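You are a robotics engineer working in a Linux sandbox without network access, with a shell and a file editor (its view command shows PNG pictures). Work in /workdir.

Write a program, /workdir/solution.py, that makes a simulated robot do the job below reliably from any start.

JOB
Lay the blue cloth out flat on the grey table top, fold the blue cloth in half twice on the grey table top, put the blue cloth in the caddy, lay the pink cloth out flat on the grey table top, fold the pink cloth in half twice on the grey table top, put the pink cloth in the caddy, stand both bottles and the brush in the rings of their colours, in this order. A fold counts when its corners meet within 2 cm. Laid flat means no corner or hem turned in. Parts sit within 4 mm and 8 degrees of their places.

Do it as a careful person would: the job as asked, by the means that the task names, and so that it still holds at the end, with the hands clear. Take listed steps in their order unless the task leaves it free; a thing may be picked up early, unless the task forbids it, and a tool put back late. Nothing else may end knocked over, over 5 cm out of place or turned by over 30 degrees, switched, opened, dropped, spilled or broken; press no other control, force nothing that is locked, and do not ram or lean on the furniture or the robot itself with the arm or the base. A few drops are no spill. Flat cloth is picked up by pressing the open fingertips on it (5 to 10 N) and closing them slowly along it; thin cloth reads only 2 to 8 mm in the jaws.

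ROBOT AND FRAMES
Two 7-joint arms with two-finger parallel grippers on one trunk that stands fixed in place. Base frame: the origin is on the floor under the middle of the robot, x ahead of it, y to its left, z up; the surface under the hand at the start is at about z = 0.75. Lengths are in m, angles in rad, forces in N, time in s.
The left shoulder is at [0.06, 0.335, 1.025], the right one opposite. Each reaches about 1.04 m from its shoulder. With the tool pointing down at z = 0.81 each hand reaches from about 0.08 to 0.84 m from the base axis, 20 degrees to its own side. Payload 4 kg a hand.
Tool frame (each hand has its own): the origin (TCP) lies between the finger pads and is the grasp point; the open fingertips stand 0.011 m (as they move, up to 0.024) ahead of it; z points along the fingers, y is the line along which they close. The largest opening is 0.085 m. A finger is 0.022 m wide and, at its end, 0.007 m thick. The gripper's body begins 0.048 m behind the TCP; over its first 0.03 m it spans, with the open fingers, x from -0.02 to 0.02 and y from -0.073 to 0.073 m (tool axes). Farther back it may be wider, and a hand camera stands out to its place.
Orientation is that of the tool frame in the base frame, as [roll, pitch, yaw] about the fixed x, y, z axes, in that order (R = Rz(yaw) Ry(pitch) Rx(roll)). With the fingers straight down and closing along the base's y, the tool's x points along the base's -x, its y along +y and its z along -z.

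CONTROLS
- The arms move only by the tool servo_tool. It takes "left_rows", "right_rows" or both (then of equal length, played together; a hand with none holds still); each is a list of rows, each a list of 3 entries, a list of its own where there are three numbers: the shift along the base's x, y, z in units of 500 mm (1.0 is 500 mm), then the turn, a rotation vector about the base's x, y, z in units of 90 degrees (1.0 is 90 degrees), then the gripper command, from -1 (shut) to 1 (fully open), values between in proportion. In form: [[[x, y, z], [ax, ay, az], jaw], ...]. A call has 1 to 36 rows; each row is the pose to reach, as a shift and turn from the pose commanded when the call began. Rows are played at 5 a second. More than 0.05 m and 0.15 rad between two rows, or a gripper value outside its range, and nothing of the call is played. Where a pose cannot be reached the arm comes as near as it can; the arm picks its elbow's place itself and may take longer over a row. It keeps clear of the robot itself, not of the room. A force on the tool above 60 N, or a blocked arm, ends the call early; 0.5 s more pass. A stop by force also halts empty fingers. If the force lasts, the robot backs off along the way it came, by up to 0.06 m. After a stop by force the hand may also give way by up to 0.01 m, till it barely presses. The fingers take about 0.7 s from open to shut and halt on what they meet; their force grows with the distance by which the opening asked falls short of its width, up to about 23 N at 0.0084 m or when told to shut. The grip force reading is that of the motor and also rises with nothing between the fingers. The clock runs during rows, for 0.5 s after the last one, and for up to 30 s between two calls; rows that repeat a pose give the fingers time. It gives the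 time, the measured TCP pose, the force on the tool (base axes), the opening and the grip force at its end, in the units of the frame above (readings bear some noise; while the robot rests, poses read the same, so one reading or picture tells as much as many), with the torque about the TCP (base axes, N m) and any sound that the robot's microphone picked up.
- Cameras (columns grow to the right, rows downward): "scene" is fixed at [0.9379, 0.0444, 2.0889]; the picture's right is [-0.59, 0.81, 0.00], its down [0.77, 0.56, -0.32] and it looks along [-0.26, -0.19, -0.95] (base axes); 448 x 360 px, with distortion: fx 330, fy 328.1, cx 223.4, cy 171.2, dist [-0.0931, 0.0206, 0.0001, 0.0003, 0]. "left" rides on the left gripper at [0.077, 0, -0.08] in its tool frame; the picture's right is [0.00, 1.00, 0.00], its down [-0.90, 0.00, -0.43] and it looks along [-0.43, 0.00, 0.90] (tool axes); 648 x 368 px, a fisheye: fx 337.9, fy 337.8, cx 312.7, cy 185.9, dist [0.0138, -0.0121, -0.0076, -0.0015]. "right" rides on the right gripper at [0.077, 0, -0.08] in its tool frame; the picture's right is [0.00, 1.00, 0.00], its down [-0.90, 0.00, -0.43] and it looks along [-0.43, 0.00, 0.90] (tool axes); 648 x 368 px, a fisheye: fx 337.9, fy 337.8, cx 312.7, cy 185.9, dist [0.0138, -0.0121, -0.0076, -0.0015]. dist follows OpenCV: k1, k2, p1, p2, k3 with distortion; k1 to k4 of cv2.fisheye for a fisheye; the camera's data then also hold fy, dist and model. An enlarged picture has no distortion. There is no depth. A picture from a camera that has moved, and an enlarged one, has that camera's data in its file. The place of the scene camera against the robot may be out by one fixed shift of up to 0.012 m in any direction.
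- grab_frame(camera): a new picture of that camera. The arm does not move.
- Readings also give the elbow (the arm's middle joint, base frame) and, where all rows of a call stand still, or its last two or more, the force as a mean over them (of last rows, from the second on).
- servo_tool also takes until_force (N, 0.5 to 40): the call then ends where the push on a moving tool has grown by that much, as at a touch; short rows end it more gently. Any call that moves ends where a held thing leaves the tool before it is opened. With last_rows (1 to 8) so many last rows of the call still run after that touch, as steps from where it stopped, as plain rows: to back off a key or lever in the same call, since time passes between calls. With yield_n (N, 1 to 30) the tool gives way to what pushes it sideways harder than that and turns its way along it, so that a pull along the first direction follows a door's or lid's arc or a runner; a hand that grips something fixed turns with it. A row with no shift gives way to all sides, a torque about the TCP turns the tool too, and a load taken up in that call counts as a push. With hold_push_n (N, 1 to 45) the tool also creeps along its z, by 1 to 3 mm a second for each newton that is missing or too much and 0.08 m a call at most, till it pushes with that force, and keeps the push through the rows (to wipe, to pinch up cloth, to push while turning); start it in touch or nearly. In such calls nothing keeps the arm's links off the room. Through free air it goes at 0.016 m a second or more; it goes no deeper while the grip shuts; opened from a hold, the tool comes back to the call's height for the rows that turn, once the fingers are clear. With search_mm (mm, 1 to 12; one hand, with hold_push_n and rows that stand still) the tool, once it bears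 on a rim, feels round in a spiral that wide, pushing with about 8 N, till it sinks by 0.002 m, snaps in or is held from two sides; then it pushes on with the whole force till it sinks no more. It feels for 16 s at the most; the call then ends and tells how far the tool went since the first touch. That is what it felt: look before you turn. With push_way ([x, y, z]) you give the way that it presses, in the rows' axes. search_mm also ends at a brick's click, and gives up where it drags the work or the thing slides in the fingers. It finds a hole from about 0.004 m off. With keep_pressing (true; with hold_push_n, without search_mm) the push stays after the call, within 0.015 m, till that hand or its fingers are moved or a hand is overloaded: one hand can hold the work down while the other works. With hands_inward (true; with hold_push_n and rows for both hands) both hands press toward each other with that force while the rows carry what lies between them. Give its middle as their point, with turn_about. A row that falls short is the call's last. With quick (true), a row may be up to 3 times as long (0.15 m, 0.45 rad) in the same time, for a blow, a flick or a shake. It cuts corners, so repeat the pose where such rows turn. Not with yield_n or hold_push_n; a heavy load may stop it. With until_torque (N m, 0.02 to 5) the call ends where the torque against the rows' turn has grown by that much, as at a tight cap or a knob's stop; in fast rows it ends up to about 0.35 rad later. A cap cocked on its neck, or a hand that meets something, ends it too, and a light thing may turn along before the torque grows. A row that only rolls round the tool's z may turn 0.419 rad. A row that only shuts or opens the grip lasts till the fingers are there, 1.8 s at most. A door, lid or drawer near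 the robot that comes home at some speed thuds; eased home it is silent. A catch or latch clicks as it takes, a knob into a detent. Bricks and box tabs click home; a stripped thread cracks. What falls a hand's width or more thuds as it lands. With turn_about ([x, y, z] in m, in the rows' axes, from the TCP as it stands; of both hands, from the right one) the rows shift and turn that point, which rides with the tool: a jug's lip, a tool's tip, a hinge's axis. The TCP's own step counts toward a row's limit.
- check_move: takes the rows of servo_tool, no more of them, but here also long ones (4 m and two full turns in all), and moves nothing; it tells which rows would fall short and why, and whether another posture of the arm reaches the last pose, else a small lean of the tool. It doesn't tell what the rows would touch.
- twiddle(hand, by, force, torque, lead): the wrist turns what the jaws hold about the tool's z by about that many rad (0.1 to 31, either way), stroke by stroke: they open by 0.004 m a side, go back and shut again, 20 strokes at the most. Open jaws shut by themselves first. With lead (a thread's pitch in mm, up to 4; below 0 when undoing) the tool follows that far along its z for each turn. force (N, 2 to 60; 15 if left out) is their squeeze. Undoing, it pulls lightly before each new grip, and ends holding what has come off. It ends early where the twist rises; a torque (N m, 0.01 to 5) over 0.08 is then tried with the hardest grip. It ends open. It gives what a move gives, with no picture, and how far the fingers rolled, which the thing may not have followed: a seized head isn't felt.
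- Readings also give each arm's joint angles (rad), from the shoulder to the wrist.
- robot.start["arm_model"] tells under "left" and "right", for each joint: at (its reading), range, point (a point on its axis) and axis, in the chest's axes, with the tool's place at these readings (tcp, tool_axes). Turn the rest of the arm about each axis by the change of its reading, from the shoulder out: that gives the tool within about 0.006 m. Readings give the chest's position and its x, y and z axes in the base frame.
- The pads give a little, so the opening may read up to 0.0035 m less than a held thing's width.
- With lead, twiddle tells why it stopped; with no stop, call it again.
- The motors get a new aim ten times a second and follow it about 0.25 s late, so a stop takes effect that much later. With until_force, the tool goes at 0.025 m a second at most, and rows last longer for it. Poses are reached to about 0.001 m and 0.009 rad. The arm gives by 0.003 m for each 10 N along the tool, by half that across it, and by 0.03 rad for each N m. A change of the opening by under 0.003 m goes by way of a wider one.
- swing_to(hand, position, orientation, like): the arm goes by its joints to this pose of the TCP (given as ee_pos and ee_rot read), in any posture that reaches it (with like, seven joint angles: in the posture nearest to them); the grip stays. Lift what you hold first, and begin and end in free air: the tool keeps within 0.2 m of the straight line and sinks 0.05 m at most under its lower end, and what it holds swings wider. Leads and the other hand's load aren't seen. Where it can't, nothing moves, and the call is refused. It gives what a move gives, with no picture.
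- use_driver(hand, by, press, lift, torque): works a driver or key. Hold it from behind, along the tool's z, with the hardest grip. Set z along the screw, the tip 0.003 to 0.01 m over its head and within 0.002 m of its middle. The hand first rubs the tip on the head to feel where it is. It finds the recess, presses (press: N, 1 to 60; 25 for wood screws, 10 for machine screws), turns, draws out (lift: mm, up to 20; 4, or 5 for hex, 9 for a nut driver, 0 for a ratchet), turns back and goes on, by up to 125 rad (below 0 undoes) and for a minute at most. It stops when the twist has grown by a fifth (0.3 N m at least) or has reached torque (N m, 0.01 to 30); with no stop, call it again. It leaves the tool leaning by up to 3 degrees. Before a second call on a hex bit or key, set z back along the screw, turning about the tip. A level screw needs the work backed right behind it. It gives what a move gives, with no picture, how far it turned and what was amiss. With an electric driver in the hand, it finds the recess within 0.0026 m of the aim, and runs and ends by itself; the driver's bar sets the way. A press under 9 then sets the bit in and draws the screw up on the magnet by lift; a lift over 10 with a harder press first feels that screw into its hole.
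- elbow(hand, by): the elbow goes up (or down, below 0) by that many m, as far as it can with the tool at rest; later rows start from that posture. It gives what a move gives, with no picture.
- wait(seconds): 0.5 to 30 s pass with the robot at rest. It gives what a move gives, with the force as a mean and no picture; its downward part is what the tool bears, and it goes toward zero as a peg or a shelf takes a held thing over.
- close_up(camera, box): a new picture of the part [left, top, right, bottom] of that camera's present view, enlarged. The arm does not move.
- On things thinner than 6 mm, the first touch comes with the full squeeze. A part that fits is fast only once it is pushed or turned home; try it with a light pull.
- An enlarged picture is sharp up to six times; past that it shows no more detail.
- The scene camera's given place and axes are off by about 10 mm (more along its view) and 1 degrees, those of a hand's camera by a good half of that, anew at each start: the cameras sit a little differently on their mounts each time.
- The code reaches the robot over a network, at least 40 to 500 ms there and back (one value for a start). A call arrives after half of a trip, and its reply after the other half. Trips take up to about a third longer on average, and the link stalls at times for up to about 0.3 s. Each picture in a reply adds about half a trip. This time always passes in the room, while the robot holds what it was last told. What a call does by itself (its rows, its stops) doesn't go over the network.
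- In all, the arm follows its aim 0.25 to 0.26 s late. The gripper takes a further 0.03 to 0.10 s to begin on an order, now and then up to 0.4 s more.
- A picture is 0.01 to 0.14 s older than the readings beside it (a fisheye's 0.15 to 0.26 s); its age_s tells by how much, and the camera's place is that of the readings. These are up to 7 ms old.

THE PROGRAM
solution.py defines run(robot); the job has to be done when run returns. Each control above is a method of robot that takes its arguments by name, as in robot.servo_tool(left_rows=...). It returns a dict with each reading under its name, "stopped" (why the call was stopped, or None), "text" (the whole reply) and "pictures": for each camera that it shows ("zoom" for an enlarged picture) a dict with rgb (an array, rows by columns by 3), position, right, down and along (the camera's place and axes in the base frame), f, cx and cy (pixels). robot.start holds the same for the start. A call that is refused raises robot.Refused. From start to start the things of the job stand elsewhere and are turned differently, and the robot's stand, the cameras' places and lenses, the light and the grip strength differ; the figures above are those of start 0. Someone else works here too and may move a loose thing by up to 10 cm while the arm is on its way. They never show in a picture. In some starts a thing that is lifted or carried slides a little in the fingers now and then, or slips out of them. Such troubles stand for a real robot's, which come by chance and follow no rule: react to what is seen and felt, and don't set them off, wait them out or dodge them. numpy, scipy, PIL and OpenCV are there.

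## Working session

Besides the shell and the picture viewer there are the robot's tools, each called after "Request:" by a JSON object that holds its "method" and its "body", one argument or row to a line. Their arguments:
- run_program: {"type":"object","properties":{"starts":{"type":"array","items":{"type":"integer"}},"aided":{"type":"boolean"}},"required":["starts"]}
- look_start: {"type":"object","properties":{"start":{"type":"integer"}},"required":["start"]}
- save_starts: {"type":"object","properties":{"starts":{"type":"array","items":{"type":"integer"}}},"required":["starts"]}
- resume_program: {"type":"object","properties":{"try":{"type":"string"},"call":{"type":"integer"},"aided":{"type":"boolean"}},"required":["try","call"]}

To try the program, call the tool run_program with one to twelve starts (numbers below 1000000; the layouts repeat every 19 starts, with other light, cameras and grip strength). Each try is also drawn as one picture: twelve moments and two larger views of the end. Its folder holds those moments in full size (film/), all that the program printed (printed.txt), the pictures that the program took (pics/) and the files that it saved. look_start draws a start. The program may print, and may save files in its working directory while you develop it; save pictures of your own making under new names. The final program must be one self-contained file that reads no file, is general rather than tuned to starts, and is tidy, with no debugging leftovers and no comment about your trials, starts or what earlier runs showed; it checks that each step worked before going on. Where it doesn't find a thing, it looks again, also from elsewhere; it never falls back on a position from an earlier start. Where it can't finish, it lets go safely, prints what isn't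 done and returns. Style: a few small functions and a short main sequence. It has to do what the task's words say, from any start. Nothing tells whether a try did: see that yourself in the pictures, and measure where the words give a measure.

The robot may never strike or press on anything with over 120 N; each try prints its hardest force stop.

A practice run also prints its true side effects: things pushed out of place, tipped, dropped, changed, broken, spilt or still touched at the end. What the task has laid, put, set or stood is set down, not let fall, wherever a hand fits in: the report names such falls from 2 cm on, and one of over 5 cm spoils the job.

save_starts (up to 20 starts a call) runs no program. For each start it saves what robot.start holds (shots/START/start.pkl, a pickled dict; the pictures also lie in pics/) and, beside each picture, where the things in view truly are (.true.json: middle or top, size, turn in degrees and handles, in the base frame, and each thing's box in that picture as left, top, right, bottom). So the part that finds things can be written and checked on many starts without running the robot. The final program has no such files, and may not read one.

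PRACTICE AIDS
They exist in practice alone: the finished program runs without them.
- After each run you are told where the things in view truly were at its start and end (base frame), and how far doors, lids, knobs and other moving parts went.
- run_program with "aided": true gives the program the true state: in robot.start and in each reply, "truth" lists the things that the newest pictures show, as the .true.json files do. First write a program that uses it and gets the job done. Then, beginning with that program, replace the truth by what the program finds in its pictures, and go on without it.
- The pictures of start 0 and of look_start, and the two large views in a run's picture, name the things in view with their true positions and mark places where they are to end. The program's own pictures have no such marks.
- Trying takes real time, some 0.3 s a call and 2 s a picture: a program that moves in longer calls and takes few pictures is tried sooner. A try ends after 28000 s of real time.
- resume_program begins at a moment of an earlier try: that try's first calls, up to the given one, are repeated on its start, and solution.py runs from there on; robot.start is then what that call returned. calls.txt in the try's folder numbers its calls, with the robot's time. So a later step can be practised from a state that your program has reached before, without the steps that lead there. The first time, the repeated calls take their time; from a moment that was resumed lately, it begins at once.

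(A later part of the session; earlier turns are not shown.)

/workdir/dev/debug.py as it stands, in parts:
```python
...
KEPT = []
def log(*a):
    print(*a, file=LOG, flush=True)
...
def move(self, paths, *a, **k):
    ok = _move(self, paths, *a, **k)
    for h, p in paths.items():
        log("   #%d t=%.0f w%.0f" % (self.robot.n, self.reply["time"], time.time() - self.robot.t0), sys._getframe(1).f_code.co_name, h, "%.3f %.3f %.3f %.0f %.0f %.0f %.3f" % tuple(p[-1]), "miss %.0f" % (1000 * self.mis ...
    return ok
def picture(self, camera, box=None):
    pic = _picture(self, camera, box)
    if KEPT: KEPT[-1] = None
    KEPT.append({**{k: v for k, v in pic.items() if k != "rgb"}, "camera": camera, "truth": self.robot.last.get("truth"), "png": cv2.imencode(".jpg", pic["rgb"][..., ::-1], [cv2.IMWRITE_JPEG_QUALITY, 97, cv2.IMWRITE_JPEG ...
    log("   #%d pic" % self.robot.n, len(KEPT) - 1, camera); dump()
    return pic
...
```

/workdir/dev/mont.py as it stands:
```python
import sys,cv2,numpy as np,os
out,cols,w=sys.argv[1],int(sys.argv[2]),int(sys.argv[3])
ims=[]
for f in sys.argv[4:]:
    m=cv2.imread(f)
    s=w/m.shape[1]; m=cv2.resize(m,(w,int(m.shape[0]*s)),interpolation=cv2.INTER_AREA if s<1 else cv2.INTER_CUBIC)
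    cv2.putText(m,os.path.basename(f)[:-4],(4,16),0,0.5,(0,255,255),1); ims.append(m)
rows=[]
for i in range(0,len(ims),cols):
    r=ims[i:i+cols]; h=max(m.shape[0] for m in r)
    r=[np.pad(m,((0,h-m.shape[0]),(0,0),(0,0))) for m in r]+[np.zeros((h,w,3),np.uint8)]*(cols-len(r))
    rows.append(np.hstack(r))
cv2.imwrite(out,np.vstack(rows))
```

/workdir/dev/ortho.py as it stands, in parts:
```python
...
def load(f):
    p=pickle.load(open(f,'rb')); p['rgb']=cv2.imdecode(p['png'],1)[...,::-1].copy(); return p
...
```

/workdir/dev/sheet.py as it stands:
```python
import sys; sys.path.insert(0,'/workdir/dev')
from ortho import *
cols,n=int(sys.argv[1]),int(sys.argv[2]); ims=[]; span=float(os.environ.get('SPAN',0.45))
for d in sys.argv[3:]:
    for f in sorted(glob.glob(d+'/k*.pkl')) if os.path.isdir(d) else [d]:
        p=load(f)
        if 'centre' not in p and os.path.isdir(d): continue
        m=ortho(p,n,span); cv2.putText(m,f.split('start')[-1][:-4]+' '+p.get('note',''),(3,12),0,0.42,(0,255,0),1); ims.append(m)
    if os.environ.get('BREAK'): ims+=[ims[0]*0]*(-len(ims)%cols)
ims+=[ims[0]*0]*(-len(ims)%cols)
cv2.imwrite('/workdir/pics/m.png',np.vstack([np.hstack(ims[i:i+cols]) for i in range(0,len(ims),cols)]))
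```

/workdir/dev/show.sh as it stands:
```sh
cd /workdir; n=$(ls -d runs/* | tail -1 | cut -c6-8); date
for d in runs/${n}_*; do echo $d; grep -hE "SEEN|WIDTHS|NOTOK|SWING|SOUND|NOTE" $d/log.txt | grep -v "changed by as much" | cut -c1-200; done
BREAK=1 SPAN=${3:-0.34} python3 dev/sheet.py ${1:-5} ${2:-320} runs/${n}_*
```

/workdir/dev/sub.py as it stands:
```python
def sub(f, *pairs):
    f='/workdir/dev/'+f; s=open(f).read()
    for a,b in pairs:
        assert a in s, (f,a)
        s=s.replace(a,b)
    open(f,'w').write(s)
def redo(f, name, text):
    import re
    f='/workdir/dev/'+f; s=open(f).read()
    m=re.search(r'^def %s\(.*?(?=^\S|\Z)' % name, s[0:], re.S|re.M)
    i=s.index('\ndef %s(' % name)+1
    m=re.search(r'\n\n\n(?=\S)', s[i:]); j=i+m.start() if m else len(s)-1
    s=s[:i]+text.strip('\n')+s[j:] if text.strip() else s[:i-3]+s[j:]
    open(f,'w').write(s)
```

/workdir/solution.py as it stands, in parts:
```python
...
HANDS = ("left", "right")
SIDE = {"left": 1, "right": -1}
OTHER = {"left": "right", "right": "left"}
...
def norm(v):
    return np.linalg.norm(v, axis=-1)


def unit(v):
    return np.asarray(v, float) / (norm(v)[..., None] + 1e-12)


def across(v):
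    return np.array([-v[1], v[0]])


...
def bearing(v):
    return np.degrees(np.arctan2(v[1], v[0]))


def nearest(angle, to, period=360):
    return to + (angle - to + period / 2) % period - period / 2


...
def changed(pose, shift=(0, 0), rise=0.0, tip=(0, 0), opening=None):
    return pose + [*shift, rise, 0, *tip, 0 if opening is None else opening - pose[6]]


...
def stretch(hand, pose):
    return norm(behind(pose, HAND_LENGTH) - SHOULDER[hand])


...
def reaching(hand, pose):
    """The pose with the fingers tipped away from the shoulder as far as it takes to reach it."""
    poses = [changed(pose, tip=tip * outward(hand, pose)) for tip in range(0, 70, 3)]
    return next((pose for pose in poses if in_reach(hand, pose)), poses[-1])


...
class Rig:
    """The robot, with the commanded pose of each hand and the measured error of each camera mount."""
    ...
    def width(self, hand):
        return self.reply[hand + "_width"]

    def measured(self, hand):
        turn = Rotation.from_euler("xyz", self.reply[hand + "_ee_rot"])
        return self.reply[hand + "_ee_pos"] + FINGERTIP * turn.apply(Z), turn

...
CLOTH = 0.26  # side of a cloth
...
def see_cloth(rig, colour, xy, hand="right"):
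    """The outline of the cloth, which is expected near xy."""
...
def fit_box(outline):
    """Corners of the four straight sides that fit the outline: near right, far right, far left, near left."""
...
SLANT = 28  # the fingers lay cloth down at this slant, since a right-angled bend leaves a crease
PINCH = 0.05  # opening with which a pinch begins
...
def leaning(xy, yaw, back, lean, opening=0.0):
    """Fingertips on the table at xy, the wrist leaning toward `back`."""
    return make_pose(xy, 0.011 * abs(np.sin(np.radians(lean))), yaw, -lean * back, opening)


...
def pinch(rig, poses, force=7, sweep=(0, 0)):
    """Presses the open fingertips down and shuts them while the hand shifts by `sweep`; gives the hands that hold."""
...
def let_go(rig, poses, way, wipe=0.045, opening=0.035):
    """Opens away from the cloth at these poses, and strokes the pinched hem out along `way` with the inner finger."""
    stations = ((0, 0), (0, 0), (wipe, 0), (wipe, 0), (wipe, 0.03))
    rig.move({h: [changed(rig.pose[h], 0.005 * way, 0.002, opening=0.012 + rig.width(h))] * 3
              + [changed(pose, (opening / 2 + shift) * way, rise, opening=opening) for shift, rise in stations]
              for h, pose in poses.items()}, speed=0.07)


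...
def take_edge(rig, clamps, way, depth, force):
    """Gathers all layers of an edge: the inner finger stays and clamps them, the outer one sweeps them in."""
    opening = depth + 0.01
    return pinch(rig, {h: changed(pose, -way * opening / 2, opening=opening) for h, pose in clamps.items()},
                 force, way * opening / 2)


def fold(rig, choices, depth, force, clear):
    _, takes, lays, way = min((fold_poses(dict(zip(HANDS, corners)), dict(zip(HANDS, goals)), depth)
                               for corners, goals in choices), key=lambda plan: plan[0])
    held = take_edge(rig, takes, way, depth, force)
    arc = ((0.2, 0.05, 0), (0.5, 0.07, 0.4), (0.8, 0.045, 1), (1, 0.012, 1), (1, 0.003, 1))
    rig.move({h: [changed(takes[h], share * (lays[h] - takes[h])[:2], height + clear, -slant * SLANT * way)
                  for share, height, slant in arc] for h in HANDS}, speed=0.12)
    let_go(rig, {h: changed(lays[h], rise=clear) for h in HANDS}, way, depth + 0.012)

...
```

Request:
{"method": "resume_program", "body": {
  "try": "010_start2",
  "call": 67,
  "aided": true
}}

```text
start 2: the program ran to its end; ended at 317 s after 52 calls; force stops 0; side effects: none; picture: runs/013_start2/film.png
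truly, at the start (base frame, m): blue cloth middle [0.361, 0.48, 0.768], its own corners [[0.378, 0.494, 0.751], [0.392, 0.423, 0.761], [0.373, 0.483, 0.801], [0.404, 0.559, 0.751]], 27% lying open; grey table top top [0.65, 0.1, 0.75], turned 90.0 degrees; caddy top [0.472, -0.165, 0.754], turned -90.0 degrees; pink cloth middle [0.599, 0.326, 0.767], its own corners [[0.555, 0.405, 0.751], [0.559, 0.308, 0.751], [0.698, 0.228, 0.751], [0.672, 0.368, 0.757]], 28% lying open; spray bottle middle [0.287, -0.34, 0.81], turned -95.0 degrees; polish bottle middle [0.52, -0.365, 0.795], turned 34.0 degrees; dusting brush middle [0.481, -0.429, 0.798], turned 127.0 degrees; panel caddy middle [0.472, -0.188, 0.77], turned -90.0 degrees
truly, at the end (base frame, m): blue cloth middle [0.361, 0.48, 0.768], its own corners [[0.378, 0.494, 0.751], [0.392, 0.423, 0.761], [0.373, 0.483, 0.801], [0.404, 0.559, 0.751]], 27% lying open; grey table top top [0.65, 0.1, 0.75], turned 90.0 degrees; caddy top [0.472, -0.165, 0.754], turned -90.0 degrees; pink cloth middle [0.514, 0.024, 0.755], its own corners [[0.467, -0.05, 0.754], [0.47, -0.046, 0.762], [0.457, -0.029, 0.77], [0.463, 0.0, 0.764]], 26% lying open; spray bottle middle [0.287, -0.34, 0.81], turned -95.0 degrees; polish bottle middle [0.52, -0.365, 0.795], turned 34.0 degrees; dusting brush middle [0.481, -0.429, 0.798], turned 127.0 degrees; panel caddy middle [0.472, -0.188, 0.77], turned -90.0 degrees
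```

```bash
sh /workdir/dev/show.sh
```

```text
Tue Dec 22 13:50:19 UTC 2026
runs/013_start2
SEEN k000 #4 t=183 pink cover 0.98 [[256, 250, 253, 267], [1, 3, 1, 0], 9] [[0.391, -0.004, 0.762], [0.643, 0.018, 0.751], [0.633, 0.278, 0.751], [0.387, 0.262, 0.765]] 0.93 0.765
WIDTHS [0.009, 0.0022]
SEEN k001 #16 t=218 pink cover 0.99 [[256, 269, 255, 257], [10, 4, 1, 1], 9] [[0.691, -0.028, 0.751], [0.453, 0.031, 0.767], [0.477, 0.269, 0.766], [0.726, 0.238, 0.751]] 0.96 0.767
WIDTHS [0.0104, 0.002]
  SWING {'hand': 'left', 'position': [0.52, 0.365, 1.01], 'orientation': [-3.141592653589793, 0.0, 1.221730476396031], 'like': [0.3, 0.4, 0.1, 1.4, 0, 1.35, -1.5707963267948966]}
SEEN k002 #29 t=265 pink cover 0.99 [[251, 260, 259, 266], [1, 11, 6, 2], 8] [[0.472, 0.006, 0.762], [0.72, 0.041, 0.75], [0.711, 0.286, 0.751], [0.458, 0.27, 0.762]] 0.94 0.763
WIDTHS [0.002, 0.0029]
SEEN k003 #39 t=290 pink cover 0.49 [[122, 268, 132, 260], [2, 1, 9, 0], 7] [[0.462, 0.007, 0.76], [0.468, 0.022, 0.765], [0.46, 0.265, 0.769], [0.457, 0.269, 0.76]] 0.47 0.775
   #43 t=299 w240 pinch left 0.570 0.236 0.772 180 0 0 0.000 miss 9 w 0.0033 F [0.4, 0.1, -0.1] q 0.0 0.8 -0.2 1.6 0.2 0.8 -0.4 elb 0.32 NOTOK 
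   #43 t=299 w240 pinch right 0.480 0.233 0.775 0 20 1 0.000 miss 13 w 0.0066 F [-0.4, 0.0, -0.3] q 1.0 1.1 -0.2 1.1 0.6 0.9 1.8 elb -0.03 NOTOK 
WIDTHS [0.0033, 0.0066]
SEEN k005 #52 t=316 pink cover 0.26 [[141, 126, 136, 134], [8, 1, 5, 5], 7] [[0.467, -0.05, 0.754], [0.47, -0.046, 0.762], [0.457, -0.029, 0.77], [0.463, 0.0, 0.764]] 0.26 0.773
```

View /workdir/pics/m.png

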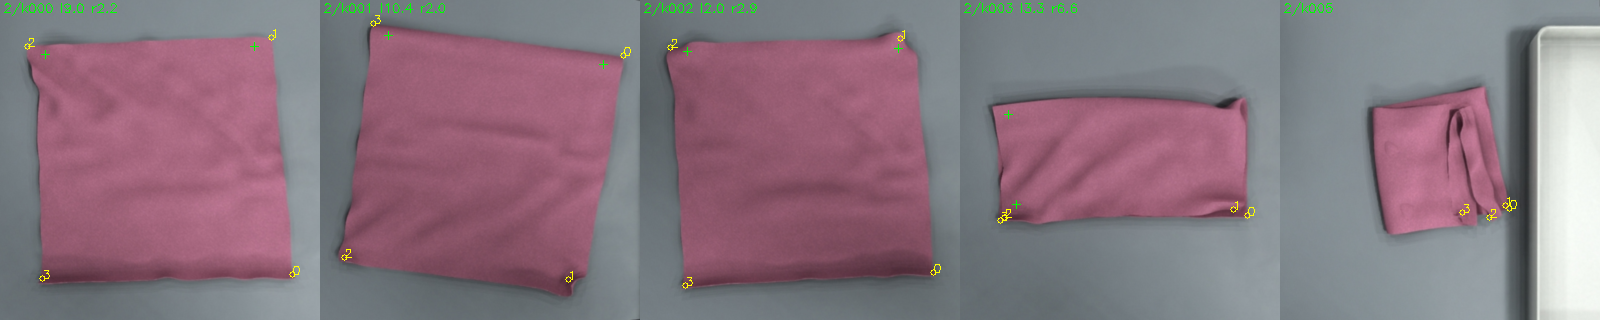

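```bash
cd /workdir; cp dev/d_fold.py dev/old/d_fold2.py; cat > dev/d_fold.py <<'E'


# ---------------------------------------------------------------- folding

def line_poses(ends, opening=PINCH):
    """Pinches at both ends of a line that close across it, with the hands and leans that stretch the arms least."""
    plans, wide = [], norm(ends[0] - ends[1]) > 0.2
    for order, leans in itertools.product((1, -1), itertools.product(range(0, 33, 4), repeat=2)):
        spots, poses = dict(zip(HANDS, ends[::order])), {}
        for hand, lean in zip(HANDS, leans):
            back = unit(spots[hand] - spots[OTHER[hand]])
            poses[hand] = leaning(spots[hand], nearest(bearing(-back), 140 * SIDE[hand]), back, lean, opening)
        if (spots["left"][1] > spots["right"][1]) if wide else sum(leans) >= 20:
            plans.append((max(0.69, *(stretch(*item) for item in poses.items())) + 1e-6 * np.dot(leans, leans), poses))
    return min(plans, key=lambda plan: plan[0])[1]


def lay_over(rig, poses, way, end, clear):
    """Lifts the pinched line till both halves hang, then lays them down along `way`, the line shifted by `end`."""
    hang = CLOTH / 2 - PINCH / 2
    stations = ((0, 0.07, 0), (end - 0.18, hang + 0.035, 0), (end - 0.18, hang + 0.035, 0), (end - 0.11, hang - 0.015, 0.5),
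                (end - 0.03, 0.025, 1), (end, clear + 0.003, 1))
    rig.move({h: [reaching(h, changed(pose, along * way, height, -slant * SLANT * way)) for along, height, slant in stations[:3]]
              for h, pose in poses.items()}, speed=0.12)
    peek(rig)
    rig.move({h: [reaching(h, changed(pose, along * way, height, -slant * SLANT * way)) for along, height, slant in stations[3:]]
              for h, pose in poses.items()}, speed=0.12)
    let_go(rig, {h: changed(pose, end * way, clear) for h, pose in poses.items()}, way, 0.035)


def halve(rig, ends, way, end, force, clear):
    poses = line_poses(ends)
    held = pinch(rig, poses, force)
    lay_over(rig, {h: changed(pose, opening=0) for h, pose in poses.items()}, way, end, clear)
E
cat >> dev/debug.py <<'E'
def peek(rig, half=40):
    p = rig.robot.start["pictures"].get("scene") or pickle.load(open("/dev/null", "rb")) if False else rig.picture("scene")
    d = (rig.pose["left"][:3] + rig.pose["right"][:3]) / 2 if rig.pose["left"][6] < 0.08 else rig.pose["right"][:3]
    d = d - [0, 0, 0.04] - p["position"]; u, v = p["cx"] + p["f"] * (d @ p["right"]) / (d @ p["along"]), p["cy"] + p["f"] * (d @ p["down"]) / (d @ p["along"])
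    log("NOTE peek #%d" % rig.robot.n, [(t.get("own_corners")) for t in KEPT[-1]["truth"] or [] if t["name"] == COLOUR + " cloth"])
E
cat > dev/e10.py <<'E'

ROUNDS = 6
SLACK = 0.008
COLOUR = colour = "pink"
def ends(a, b, ia, ib):
    return [a + ia * unit(b - a), b + ib * unit(a - b)]
def run(robot):
    rig = Rig(robot)
    rig.mount["right"] = np.array([0.0032, -0.0002, 0.0051, -0.0059, -0.0042, 0.0057])
    caddy = np.array([0.472, -0.165])
    place = np.array([0.59, caddy[1] + 0.3]); rig.between = place[1]
    o = see_cloth(rig, colour, place)
    nr, fr, fl, nl = fit_box(o)
    e = ends((nl + fl) / 2, (nr + fr) / 2, 0.016, 0.016)
    halve(rig, e, across(unit(e[0] - e[1])), 0.11, 7, 0.008)
    o = see_cloth(rig, colour, place + [-0.065, 0])
    nr, fr, fl, nl = fit_box(o)
    e = ends((fr + fl) / 2, (nr + nl) / 2, 0.011, 0.011)
    halve(rig, e, across(unit(e[0] - e[1])), 0.06, 12, 0.012)
    o = see_cloth(rig, colour, place + [-0.065, 0.0])
E
cat dev/[a-d]_*.py dev/e10.py dev/debug.py > solution.py; python3 -c "import solution"; rm -f log.txt
```

```text
(no output)
```

Request:
{"method": "resume_program", "body": {
  "try": "010_start2",
  "call": 67,
  "aided": true
}}

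```text
start 2: the program ran to its end; ended at 258 s after 29 calls; force stops 0; side effects: none; picture: runs/014_start2/film.png
truly, at the start (base frame, m): blue cloth middle [0.361, 0.48, 0.768], its own corners [[0.378, 0.494, 0.751], [0.392, 0.423, 0.761], [0.373, 0.483, 0.801], [0.404, 0.559, 0.751]], 27% lying open; grey table top top [0.65, 0.1, 0.75], turned 90.0 degrees; caddy top [0.472, -0.165, 0.754], turned -90.0 degrees; pink cloth middle [0.599, 0.326, 0.767], its own corners [[0.555, 0.405, 0.751], [0.559, 0.308, 0.751], [0.698, 0.228, 0.751], [0.672, 0.368, 0.757]], 28% lying open; spray bottle middle [0.287, -0.34, 0.81], turned -95.0 degrees; polish bottle middle [0.52, -0.365, 0.795], turned 34.0 degrees; dusting brush middle [0.481, -0.429, 0.798], turned 127.0 degrees; panel caddy middle [0.472, -0.188, 0.77], turned -90.0 degrees
truly, at the end (base frame, m): blue cloth middle [0.361, 0.48, 0.768], its own corners [[0.378, 0.494, 0.751], [0.392, 0.423, 0.761], [0.373, 0.483, 0.801], [0.404, 0.559, 0.751]], 27% lying open; grey table top top [0.65, 0.1, 0.75], turned 90.0 degrees; caddy top [0.472, -0.165, 0.754], turned -90.0 degrees; pink cloth middle [0.465, 0.158, 0.758], its own corners [[0.501, 0.085, 0.754], [0.53, 0.12, 0.751], [0.524, 0.096, 0.757], [0.486, 0.093, 0.761]], 26% lying open; spray bottle middle [0.287, -0.34, 0.81], turned -95.0 degrees; polish bottle middle [0.52, -0.365, 0.795], turned 34.0 degrees; dusting brush middle [0.481, -0.429, 0.798], turned 127.0 degrees; panel caddy middle [0.472, -0.188, 0.77], turned -90.0 degrees
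```

```bash
sh /workdir/dev/show.sh 3 400
```

```text
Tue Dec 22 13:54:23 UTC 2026
runs/014_start2
SEEN k000 #4 t=183 pink cover 0.98 [[258, 250, 254, 267], [1, 3, 0, 1], 8] [[0.391, -0.004, 0.762], [0.643, 0.018, 0.751], [0.633, 0.278, 0.751], [0.387, 0.262, 0.765]] 0.93 0.765
WIDTHS [0.0018, 0.0019]
NOTE peek #10 [[[0.58, 0.006, 0.787], [0.591, 0.021, 0.784], [0.575, 0.28, 0.788], [0.562, 0.27, 0.799]]]
   #11 t=206 w56 lay_over left 0.398 0.246 0.761 272 28 1 0.000 miss 38 w 0.0018 F [0.3, 0.1, -1.1] q 0.1 0.6 -0.4 2.5 -0.8 -0.6 -1.1 elb 0.32 NOTOK 
   #11 t=206 w56 lay_over right 0.405 0.020 0.761 -268 28 1 0.000 miss 33 w 0.0019 F [-0.1, 0.9, -0.4] q 1.6 0.9 0.9 2.0 -0.9 0.3 -1.7 elb -0.01 NOTOK 
  SWING {'hand': 'left', 'position': [0.52, 0.365, 1.01], 'orientation': [-3.141592653589793, 0.0, 1.221730476396031], 'like': [0.3, 0.4, 0.1, 1.4, 0, 1.35, -1.5707963267948966]}
SEEN k002 #17 t=229 pink cover 0.49 [[134, 268, 117, 262], [4, 16, 1, 3], 13] [[0.506, 0.003, 0.751], [0.533, 0.02, 0.751], [0.524, 0.276, 0.751], [0.49, 0.267, 0.751]] 0.47 0.77
WIDTHS [0.0024, 0.0027]
NOTE peek #23 [[[0.499, 0.017, 0.769], [0.531, 0.002, 0.805], [0.526, 0.033, 0.776], [0.489, 0.019, 0.772]]]
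SEEN k004 #29 t=257 pink cover 0.27 [[134, 152, 130, 136], [11, 15, 2, 9], 10] [[0.501, 0.085, 0.754], [0.53, 0.12, 0.751], [0.524, 0.096, 0.757], [0.486, 0.093, 0.761]] 0.26 0.782
```

View /workdir/pics/m.png

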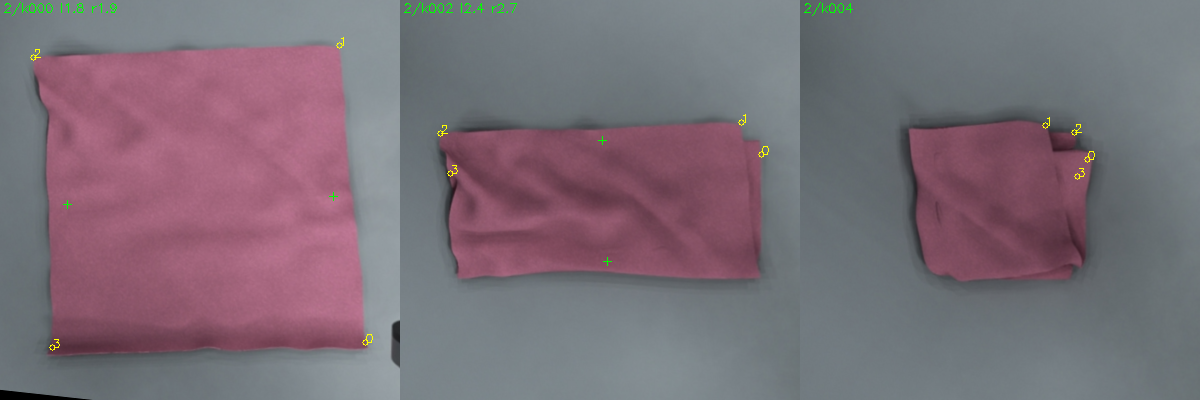

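```bash
cd /workdir; cp dev/d_fold.py dev/old/d_mid.py; cat dev/old/d_fold2.py dev/old/d_mid.py > dev/d_fold.py; python3 - <<'E'
import sys; sys.path.insert(0,'/workdir/dev')
from sub import *
sub('d_fold.py',('''    held = take_edge(rig, takes, way, depth, force)
''','''    held = take_edge(rig, takes, way, depth, force); peek(rig)
'''))
redo('debug.py','peek','''
def peek(rig):
    rig.picture("scene")
    log("NOTE peek #%d" % rig.robot.n, [(t.get("own_corners")) for t in KEPT[-1]["truth"] or [] if t["name"] == COLOUR + " cloth"], [np.round(rig.measured(h)[0], 3).tolist() for h in HANDS])
    for h in HANDS: cv2.imwrite("p%03d%s.png" % (rig.robot.n, h[0]), rig.robot.close_up(camera=h, box=[193, 128, 433, 368])["pictures"]["zoom"]["rgb"][..., ::-1])
''')
E
cat > dev/e10.py <<'E'

ROUNDS = 6
SLACK = 0.008
COLOUR = colour = "pink"
def ends(a, b, ia, ib):
    return [a + ia * unit(b - a), b + ib * unit(a - b)]
def begin(robot):
    rig = Rig(robot)
    rig.mount["right"] = np.array([0.0032, -0.0002, 0.0051, -0.0059, -0.0042, 0.0057])
    caddy = np.array([0.472, -0.165])
    place = np.array([0.59, caddy[1] + 0.3]); rig.between = place[1]
    return rig, caddy, place
E
cat > dev/x.py <<'E'
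def run(robot):
    rig, caddy, place = begin(robot)
    o = see_cloth(rig, colour, place + [-0.065, 0])
    nr, fr, fl, nl = fit_box(o)
    fold(rig, [((fl, nl), (fr, nr))], 0.02, 12, 0.010)
    o = see_cloth(rig, colour, place + [-0.065, -0.06])
E
cat dev/[a-d]_*.py dev/e10.py dev/x.py dev/debug.py > solution.py; python3 -c "import solution"; rm -f log.txt
```

```text
(no output)
```

Request:
{"method": "resume_program", "body": {
  "try": "013_start2",
  "call": 39,
  "aided": true
}}

```text
start 2: the program ran to its end; ended at 128 s after 20 calls; force stops 0; side effects: none; picture: runs/015_start2/film.png
truly, at the start (base frame, m): blue cloth middle [0.361, 0.48, 0.768], its own corners [[0.378, 0.494, 0.751], [0.392, 0.423, 0.761], [0.373, 0.483, 0.801], [0.404, 0.559, 0.751]], 27% lying open; grey table top top [0.65, 0.1, 0.75], turned 90.0 degrees; caddy top [0.472, -0.165, 0.754], turned -90.0 degrees; pink cloth middle [0.599, 0.326, 0.767], its own corners [[0.555, 0.405, 0.751], [0.559, 0.308, 0.751], [0.698, 0.228, 0.751], [0.672, 0.368, 0.757]], 28% lying open; spray bottle middle [0.287, -0.34, 0.81], turned -95.0 degrees; polish bottle middle [0.52, -0.365, 0.795], turned 34.0 degrees; dusting brush middle [0.481, -0.429, 0.798], turned 127.0 degrees; panel caddy middle [0.472, -0.188, 0.77], turned -90.0 degrees
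truly, at the end (base frame, m): blue cloth middle [0.361, 0.48, 0.768], its own corners [[0.378, 0.494, 0.751], [0.392, 0.423, 0.761], [0.373, 0.483, 0.801], [0.404, 0.559, 0.751]], 27% lying open; grey table top top [0.65, 0.1, 0.75], turned 90.0 degrees; caddy top [0.464, -0.177, 0.754], turned -85.0 degrees; pink cloth middle [0.418, 0.124, 0.754], its own corners [[0.361, 0.012, 0.751], [0.459, 0.016, 0.751], [0.483, 0.275, 0.757], [0.544, 0.159, 0.752]], 54% lying open; spray bottle middle [0.287, -0.34, 0.81], turned -95.0 degrees; polish bottle middle [0.52, -0.365, 0.795], turned 34.0 degrees; dusting brush middle [0.481, -0.429, 0.798], turned 127.0 degrees; panel caddy middle [0.466, -0.2, 0.77], turned -85.0 degrees
```

```bash
cd /workdir; sh dev/show.sh 2 324; cp pics/m.png pics/a.png
cat > dev/x.py <<'E'
def run(robot):
    rig, caddy, place = begin(robot)
    o = see_cloth(rig, colour, place + [-0.065, 0])
    nr, fr, fl, nl = fit_box(o)
    e = ends((fr + fl) / 2, (nr + nl) / 2, 0.011, 0.014)
    poses = line_poses(e); way = across(unit(e[1] - e[0]))
    pinch(rig, poses, 8)
    rig.move({h: [changed(p, rise=0.06, opening=0)] for h, p in poses.items()}, speed=0.08)
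    peek(rig)
    h = min(HANDS, key=lambda h: poses[h][0]); p = poses[h]
    rig.move({h: [changed(p, rise=0.055, opening=0.035), changed(p, rise=0.03, opening=0.035)] + [changed(p, rise=0.03, opening=0.035)] * 3}, speed=0.05)
    peek(rig)
    rig.move({h: [changed(p, rise=0.03, opening=0), changed(p, rise=0.03, opening=0)]}, speed=0.05)
    log("WIDTHS", [rig.width(h) for h in HANDS])
    lay_over(rig, {h: changed(pose, opening=0) for h, pose in poses.items()}, way, 0.06, 0.012)
    o = see_cloth(rig, colour, place + [-0.065, 0])
E
cat dev/[a-d]_*.py dev/e10.py dev/x.py dev/debug.py > solution.py
```

```text
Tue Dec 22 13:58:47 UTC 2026
runs/015_start2
SEEN k001 #7 t=104 pink cover 0.55 [[219, 130, 189, 425], [90, 5, 15, 44], 29] [[0.361, 0.012, 0.751], [0.459, 0.016, 0.751], [0.483, 0.275, 0.757], [0.544, 0.159, 0.752]] 0.54 0.772
   #8 t=108 w17 travel left 0.503 0.159 0.781 155 -4 2 0.030 miss 104 w 0.0306 F [-2.6, -6.7, -1.3] q -0.1 0.6 -0.5 1.5 0.2 1.1 0.0 elb 0.35 NOTOK in row 8 (right hand): the arm was blocked (hand on t
   #8 t=108 w17 travel right 0.455 0.315 0.783 -25 14 -7 0.030 miss 132 w 0.0306 F [-3.9, -1.0, -5.7] q 0.8 1.1 -0.9 0.9 1.1 1.5 1.0 elb -0.06 NOTOK in row 8 (right hand): the arm was blocked (hand on
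WIDTHS [0.0306, 0.0306]
NOTE peek #9 [[[0.361, 0.012, 0.751], [0.459, 0.016, 0.751], [0.483, 0.275, 0.757], [0.544, 0.159, 0.752]]] [[0.52, 0.196, 0.876], [0.458, 0.22, 0.876]]
   #12 t=115 w24 fold left 0.438 0.073 0.764 155 8 27 0.000 miss 15 w 0.0 F [-0.1, 0.7, 0.1] q 0.8 0.9 -0.1 1.6 0.6 1.1 -0.9 elb 0.10 NOTOK 
   #12 t=115 w24 fold right 0.305 -0.057 0.766 -25 26 19 0.000 miss 32 w 0.0001 F [-0.6, -0.3, 0.6] q 0.2 1.2 -1.5 2.5 1.9 1.6 -0.1 elb -0.26 NOTOK 
SEEN k004 #20 t=128 pink cover 0.55 [[224, 131, 185, 426], [94, 4, 15, 40], 30] [[0.361, 0.012, 0.751], [0.459, 0.016, 0.751], [0.483, 0.275, 0.757], [0.544, 0.159, 0.752]] 0.54 0.772
```

Request:
{"method": "resume_program", "body": {
  "try": "013_start2",
  "call": 39,
  "aided": true
}}

```text
start 2: the program ran to its end; ended at 145 s after 33 calls; force stops 0; side effects: none; picture: runs/016_start2/film.png
truly, at the start (base frame, m): blue cloth middle [0.361, 0.48, 0.768], its own corners [[0.378, 0.494, 0.751], [0.392, 0.423, 0.761], [0.373, 0.483, 0.801], [0.404, 0.559, 0.751]], 27% lying open; grey table top top [0.65, 0.1, 0.75], turned 90.0 degrees; caddy top [0.472, -0.165, 0.754], turned -90.0 degrees; pink cloth middle [0.599, 0.326, 0.767], its own corners [[0.555, 0.405, 0.751], [0.559, 0.308, 0.751], [0.698, 0.228, 0.751], [0.672, 0.368, 0.757]], 28% lying open; spray bottle middle [0.287, -0.34, 0.81], turned -95.0 degrees; polish bottle middle [0.52, -0.365, 0.795], turned 34.0 degrees; dusting brush middle [0.481, -0.429, 0.798], turned 127.0 degrees; panel caddy middle [0.472, -0.188, 0.77], turned -90.0 degrees
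truly, at the end (base frame, m): blue cloth middle [0.361, 0.48, 0.768], its own corners [[0.378, 0.494, 0.751], [0.392, 0.423, 0.761], [0.373, 0.483, 0.801], [0.404, 0.559, 0.751]], 27% lying open; grey table top top [0.65, 0.1, 0.75], turned 90.0 degrees; caddy top [0.472, -0.165, 0.754], turned -90.0 degrees; pink cloth middle [0.408, 0.084, 0.758], its own corners [[0.41, 0.178, 0.753], [0.468, 0.082, 0.751], [0.45, 0.176, 0.757], [0.521, 0.081, 0.751]], 32% lying open; spray bottle middle [0.287, -0.34, 0.81], turned -95.0 degrees; polish bottle middle [0.52, -0.365, 0.795], turned 34.0 degrees; dusting brush middle [0.481, -0.429, 0.798], turned 127.0 degrees; panel caddy middle [0.472, -0.188, 0.77], turned -90.0 degrees
```

```bash
cd /workdir; sh dev/show.sh 2 324; python3 -c "
import cv2
cv2.imwrite('pics/a.png',cv2.imread('pics/a.png')[:,324:]);cv2.imwrite('pics/b.png',cv2.imread('pics/m.png')[:,324:])"; python3 dev/mont.py pics/m.png 5 320 runs/015*/p0*.png pics/a.png runs/016*/p0*.png pics/b.png
```

```text
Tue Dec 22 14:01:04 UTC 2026
runs/016_start2
SEEN k001 #7 t=104 pink cover 0.55 [[225, 130, 188, 429], [95, 5, 15, 42], 30] [[0.359, 0.012, 0.751], [0.456, 0.016, 0.751], [0.484, 0.274, 0.757], [0.544, 0.159, 0.752]] 0.53 0.772
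WIDTHS [0.0019, 0.0019]
NOTE peek #13 [[[0.387, 0.014, 0.751], [0.475, 0.076, 0.756], [0.48, 0.227, 0.757], [0.518, 0.095, 0.754]]] [[0.48, 0.101, 0.812], [0.365, 0.128, 0.813]]
NOTE peek #17 [[[0.39, 0.011, 0.751], [0.481, 0.068, 0.762], [0.485, 0.228, 0.757], [0.517, 0.091, 0.755]]] [[0.48, 0.101, 0.812], [0.364, 0.128, 0.783]]
WIDTHS [0.0019, 0.0023]
NOTE peek #22 [[[0.43, 0.219, 0.755], [0.494, 0.207, 0.833], [0.467, 0.253, 0.761], [0.547, 0.214, 0.835]]] [[0.508, 0.22, 0.893], [0.391, 0.246, 0.892]]
SEEN k006 #33 t=145 pink cover 0.33 [[211, 117, 123, 187], [20, 42, 0, 13], 32] [[0.41, 0.178, 0.753], [0.468, 0.082, 0.751], [0.45, 0.176, 0.757], [0.521, 0.081, 0.751]] 0.32 0.782
```

View /workdir/pics/m.png

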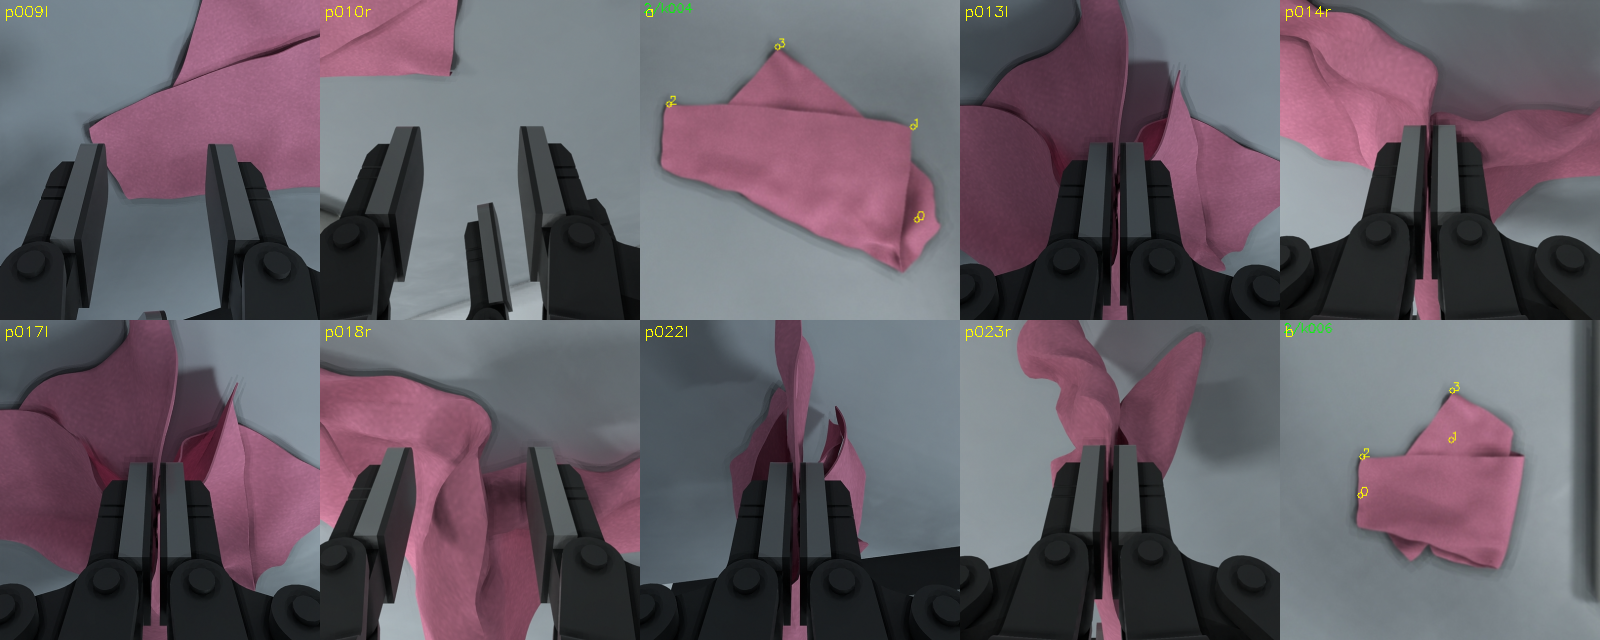

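Request:
{"method": "resume_program", "body": {
  "try": "013_start2",
  "call": 106,
  "aided": true
}}

```text
start 2: the program ran to its end; ended at 331 s after 26 calls; force stops 0; side effects: none; picture: runs/017_start2/film.png
truly, at the start (base frame, m): blue cloth middle [0.361, 0.48, 0.768], its own corners [[0.378, 0.494, 0.751], [0.392, 0.423, 0.761], [0.373, 0.483, 0.801], [0.404, 0.559, 0.751]], 27% lying open; grey table top top [0.65, 0.1, 0.75], turned 90.0 degrees; caddy top [0.472, -0.165, 0.754], turned -90.0 degrees; pink cloth middle [0.599, 0.326, 0.767], its own corners [[0.555, 0.405, 0.751], [0.559, 0.308, 0.751], [0.698, 0.228, 0.751], [0.672, 0.368, 0.757]], 28% lying open; spray bottle middle [0.287, -0.34, 0.81], turned -95.0 degrees; polish bottle middle [0.52, -0.365, 0.795], turned 34.0 degrees; dusting brush middle [0.481, -0.429, 0.798], turned 127.0 degrees; panel caddy middle [0.472, -0.188, 0.77], turned -90.0 degrees
truly, at the end (base frame, m): blue cloth middle [0.361, 0.48, 0.768], its own corners [[0.378, 0.494, 0.751], [0.392, 0.423, 0.761], [0.373, 0.483, 0.801], [0.404, 0.559, 0.751]], 27% lying open; grey table top top [0.65, 0.1, 0.75], turned 90.0 degrees; caddy top [0.472, -0.165, 0.754], turned -90.0 degrees; pink cloth middle [0.523, 0.108, 0.76], its own corners [[0.472, 0.183, 0.751], [0.485, 0.144, 0.751], [0.469, 0.173, 0.772], [0.474, 0.181, 0.76]], 25% lying open; spray bottle middle [0.287, -0.34, 0.81], turned -95.0 degrees; polish bottle middle [0.52, -0.365, 0.795], turned 34.0 degrees; dusting brush middle [0.481, -0.429, 0.798], turned 127.0 degrees; panel caddy middle [0.472, -0.188, 0.77], turned -90.0 degrees
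```

```bash
cd /workdir; sh dev/show.sh 2 324; cp pics/m.png pics/a.png
cat > dev/x.py <<'E'
def run(robot):
    rig, caddy, place = begin(robot)
    o = see_cloth(rig, colour, place + [-0.065, 0])
    nr, fr, fl, nl = fit_box(o)
    fold(rig, [((fl, nl), (fr, nr))], 0.02, 12, 0.010)
    o = see_cloth(rig, colour, place + [-0.065, -0.06])
E
cat dev/[a-d]_*.py dev/e10.py dev/x.py dev/debug.py > solution.py
```

```text
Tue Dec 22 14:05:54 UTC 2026
runs/017_start2
SEEN k000 #3 t=293 pink cover 0.49 [[122, 268, 132, 260], [2, 1, 9, 1], 7] [[0.462, 0.007, 0.76], [0.468, 0.022, 0.765], [0.46, 0.265, 0.769], [0.457, 0.269, 0.76]] 0.47 0.775
WIDTHS [0.0025, 0.009]
NOTE peek #9 [[[0.464, 0.051, 0.761], [0.472, 0.07, 0.763], [0.484, 0.229, 0.766], [0.478, 0.23, 0.759]]] [[0.574, 0.142, 0.812], [0.472, 0.14, 0.812]]
NOTE peek #13 [[[0.464, 0.052, 0.76], [0.476, 0.073, 0.766], [0.485, 0.226, 0.767], [0.48, 0.228, 0.76]]] [[0.574, 0.142, 0.812], [0.472, 0.138, 0.782]]
WIDTHS [0.0025, 0.0026]
NOTE peek #18 [[[0.469, 0.264, 0.78], [0.469, 0.25, 0.819], [0.453, 0.301, 0.814], [0.467, 0.288, 0.793]]] [[0.572, 0.261, 0.893], [0.468, 0.26, 0.893]]
SEEN k004 #26 t=330 pink cover 0.26 [[130, 123, 132, 150], [4, 4, 2, 8], 7] [[0.472, 0.183, 0.751], [0.485, 0.144, 0.751], [0.469, 0.173, 0.772], [0.474, 0.181, 0.76]] 0.25 0.775
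```

Request:
{"method": "resume_program", "body": {
  "try": "013_start2",
  "call": 106,
  "aided": true
}}

```text
start 2: the program ran to its end; ended at 317 s after 16 calls; force stops 0; side effects: none; picture: runs/018_start2/film.png
truly, at the start (base frame, m): blue cloth middle [0.361, 0.48, 0.768], its own corners [[0.378, 0.494, 0.751], [0.392, 0.423, 0.761], [0.373, 0.483, 0.801], [0.404, 0.559, 0.751]], 27% lying open; grey table top top [0.65, 0.1, 0.75], turned 90.0 degrees; caddy top [0.472, -0.165, 0.754], turned -90.0 degrees; pink cloth middle [0.599, 0.326, 0.767], its own corners [[0.555, 0.405, 0.751], [0.559, 0.308, 0.751], [0.698, 0.228, 0.751], [0.672, 0.368, 0.757]], 28% lying open; spray bottle middle [0.287, -0.34, 0.81], turned -95.0 degrees; polish bottle middle [0.52, -0.365, 0.795], turned 34.0 degrees; dusting brush middle [0.481, -0.429, 0.798], turned 127.0 degrees; panel caddy middle [0.472, -0.188, 0.77], turned -90.0 degrees
truly, at the end (base frame, m): blue cloth middle [0.361, 0.48, 0.768], its own corners [[0.378, 0.494, 0.751], [0.392, 0.423, 0.761], [0.373, 0.483, 0.801], [0.404, 0.559, 0.751]], 27% lying open; grey table top top [0.65, 0.1, 0.75], turned 90.0 degrees; caddy top [0.472, -0.165, 0.754], turned -90.0 degrees; pink cloth middle [0.523, 0.078, 0.756], its own corners [[0.455, 0.008, 0.752], [0.46, 0.014, 0.753], [0.46, 0.012, 0.753], [0.549, 0.124, 0.779]], 26% lying open; spray bottle middle [0.287, -0.34, 0.81], turned -95.0 degrees; polish bottle middle [0.52, -0.365, 0.795], turned 34.0 degrees; dusting brush middle [0.481, -0.429, 0.798], turned 127.0 degrees; panel caddy middle [0.472, -0.188, 0.77], turned -90.0 degrees
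```

```bash
cd /workdir; sh dev/show.sh 2 324; python3 -c "
import cv2
cv2.imwrite('pics/a.png',cv2.imread('pics/a.png')[:,324:]);cv2.imwrite('pics/b.png',cv2.imread('pics/m.png')[:,324:])"; python3 dev/mont.py pics/m.png 5 320 runs/017*/p0*.png pics/a.png runs/018*/p0*.png pics/b.png
```

```text
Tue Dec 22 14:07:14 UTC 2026
runs/018_start2
SEEN k000 #3 t=293 pink cover 0.49 [[122, 268, 132, 260], [2, 1, 8, 1], 7] [[0.462, 0.007, 0.76], [0.468, 0.022, 0.765], [0.46, 0.265, 0.769], [0.457, 0.269, 0.76]] 0.47 0.775
   #7 t=301 w21 pinch left 0.573 0.257 0.771 181 0 0 0.000 miss 8 w 0.0017 F [0.8, -0.1, -0.2] q 0.0 0.8 -0.2 1.6 0.2 0.8 -0.3 elb 0.34 NOTOK 
   #7 t=301 w21 pinch right 0.479 0.253 0.775 0 21 1 0.000 miss 13 w 0.0026 F [-0.9, 0.5, 0.5] q 1.0 1.1 -0.2 1.0 0.6 1.0 1.8 elb -0.02 NOTOK 
WIDTHS [0.0017, 0.0026]
NOTE peek #8 [[[0.462, 0.009, 0.76], [0.469, 0.024, 0.765], [0.459, 0.248, 0.772], [0.465, 0.27, 0.76]]] [[0.57, 0.255, 0.764], [0.478, 0.248, 0.763]]
SEEN k002 #16 t=316 pink cover 0.27 [[131, 133, 132, 142], [1, 1, 2, 5], 3] [[0.455, 0.008, 0.752], [0.46, 0.014, 0.753], [0.46, 0.012, 0.753], [0.549, 0.124, 0.779]] 0.26 0.781
```

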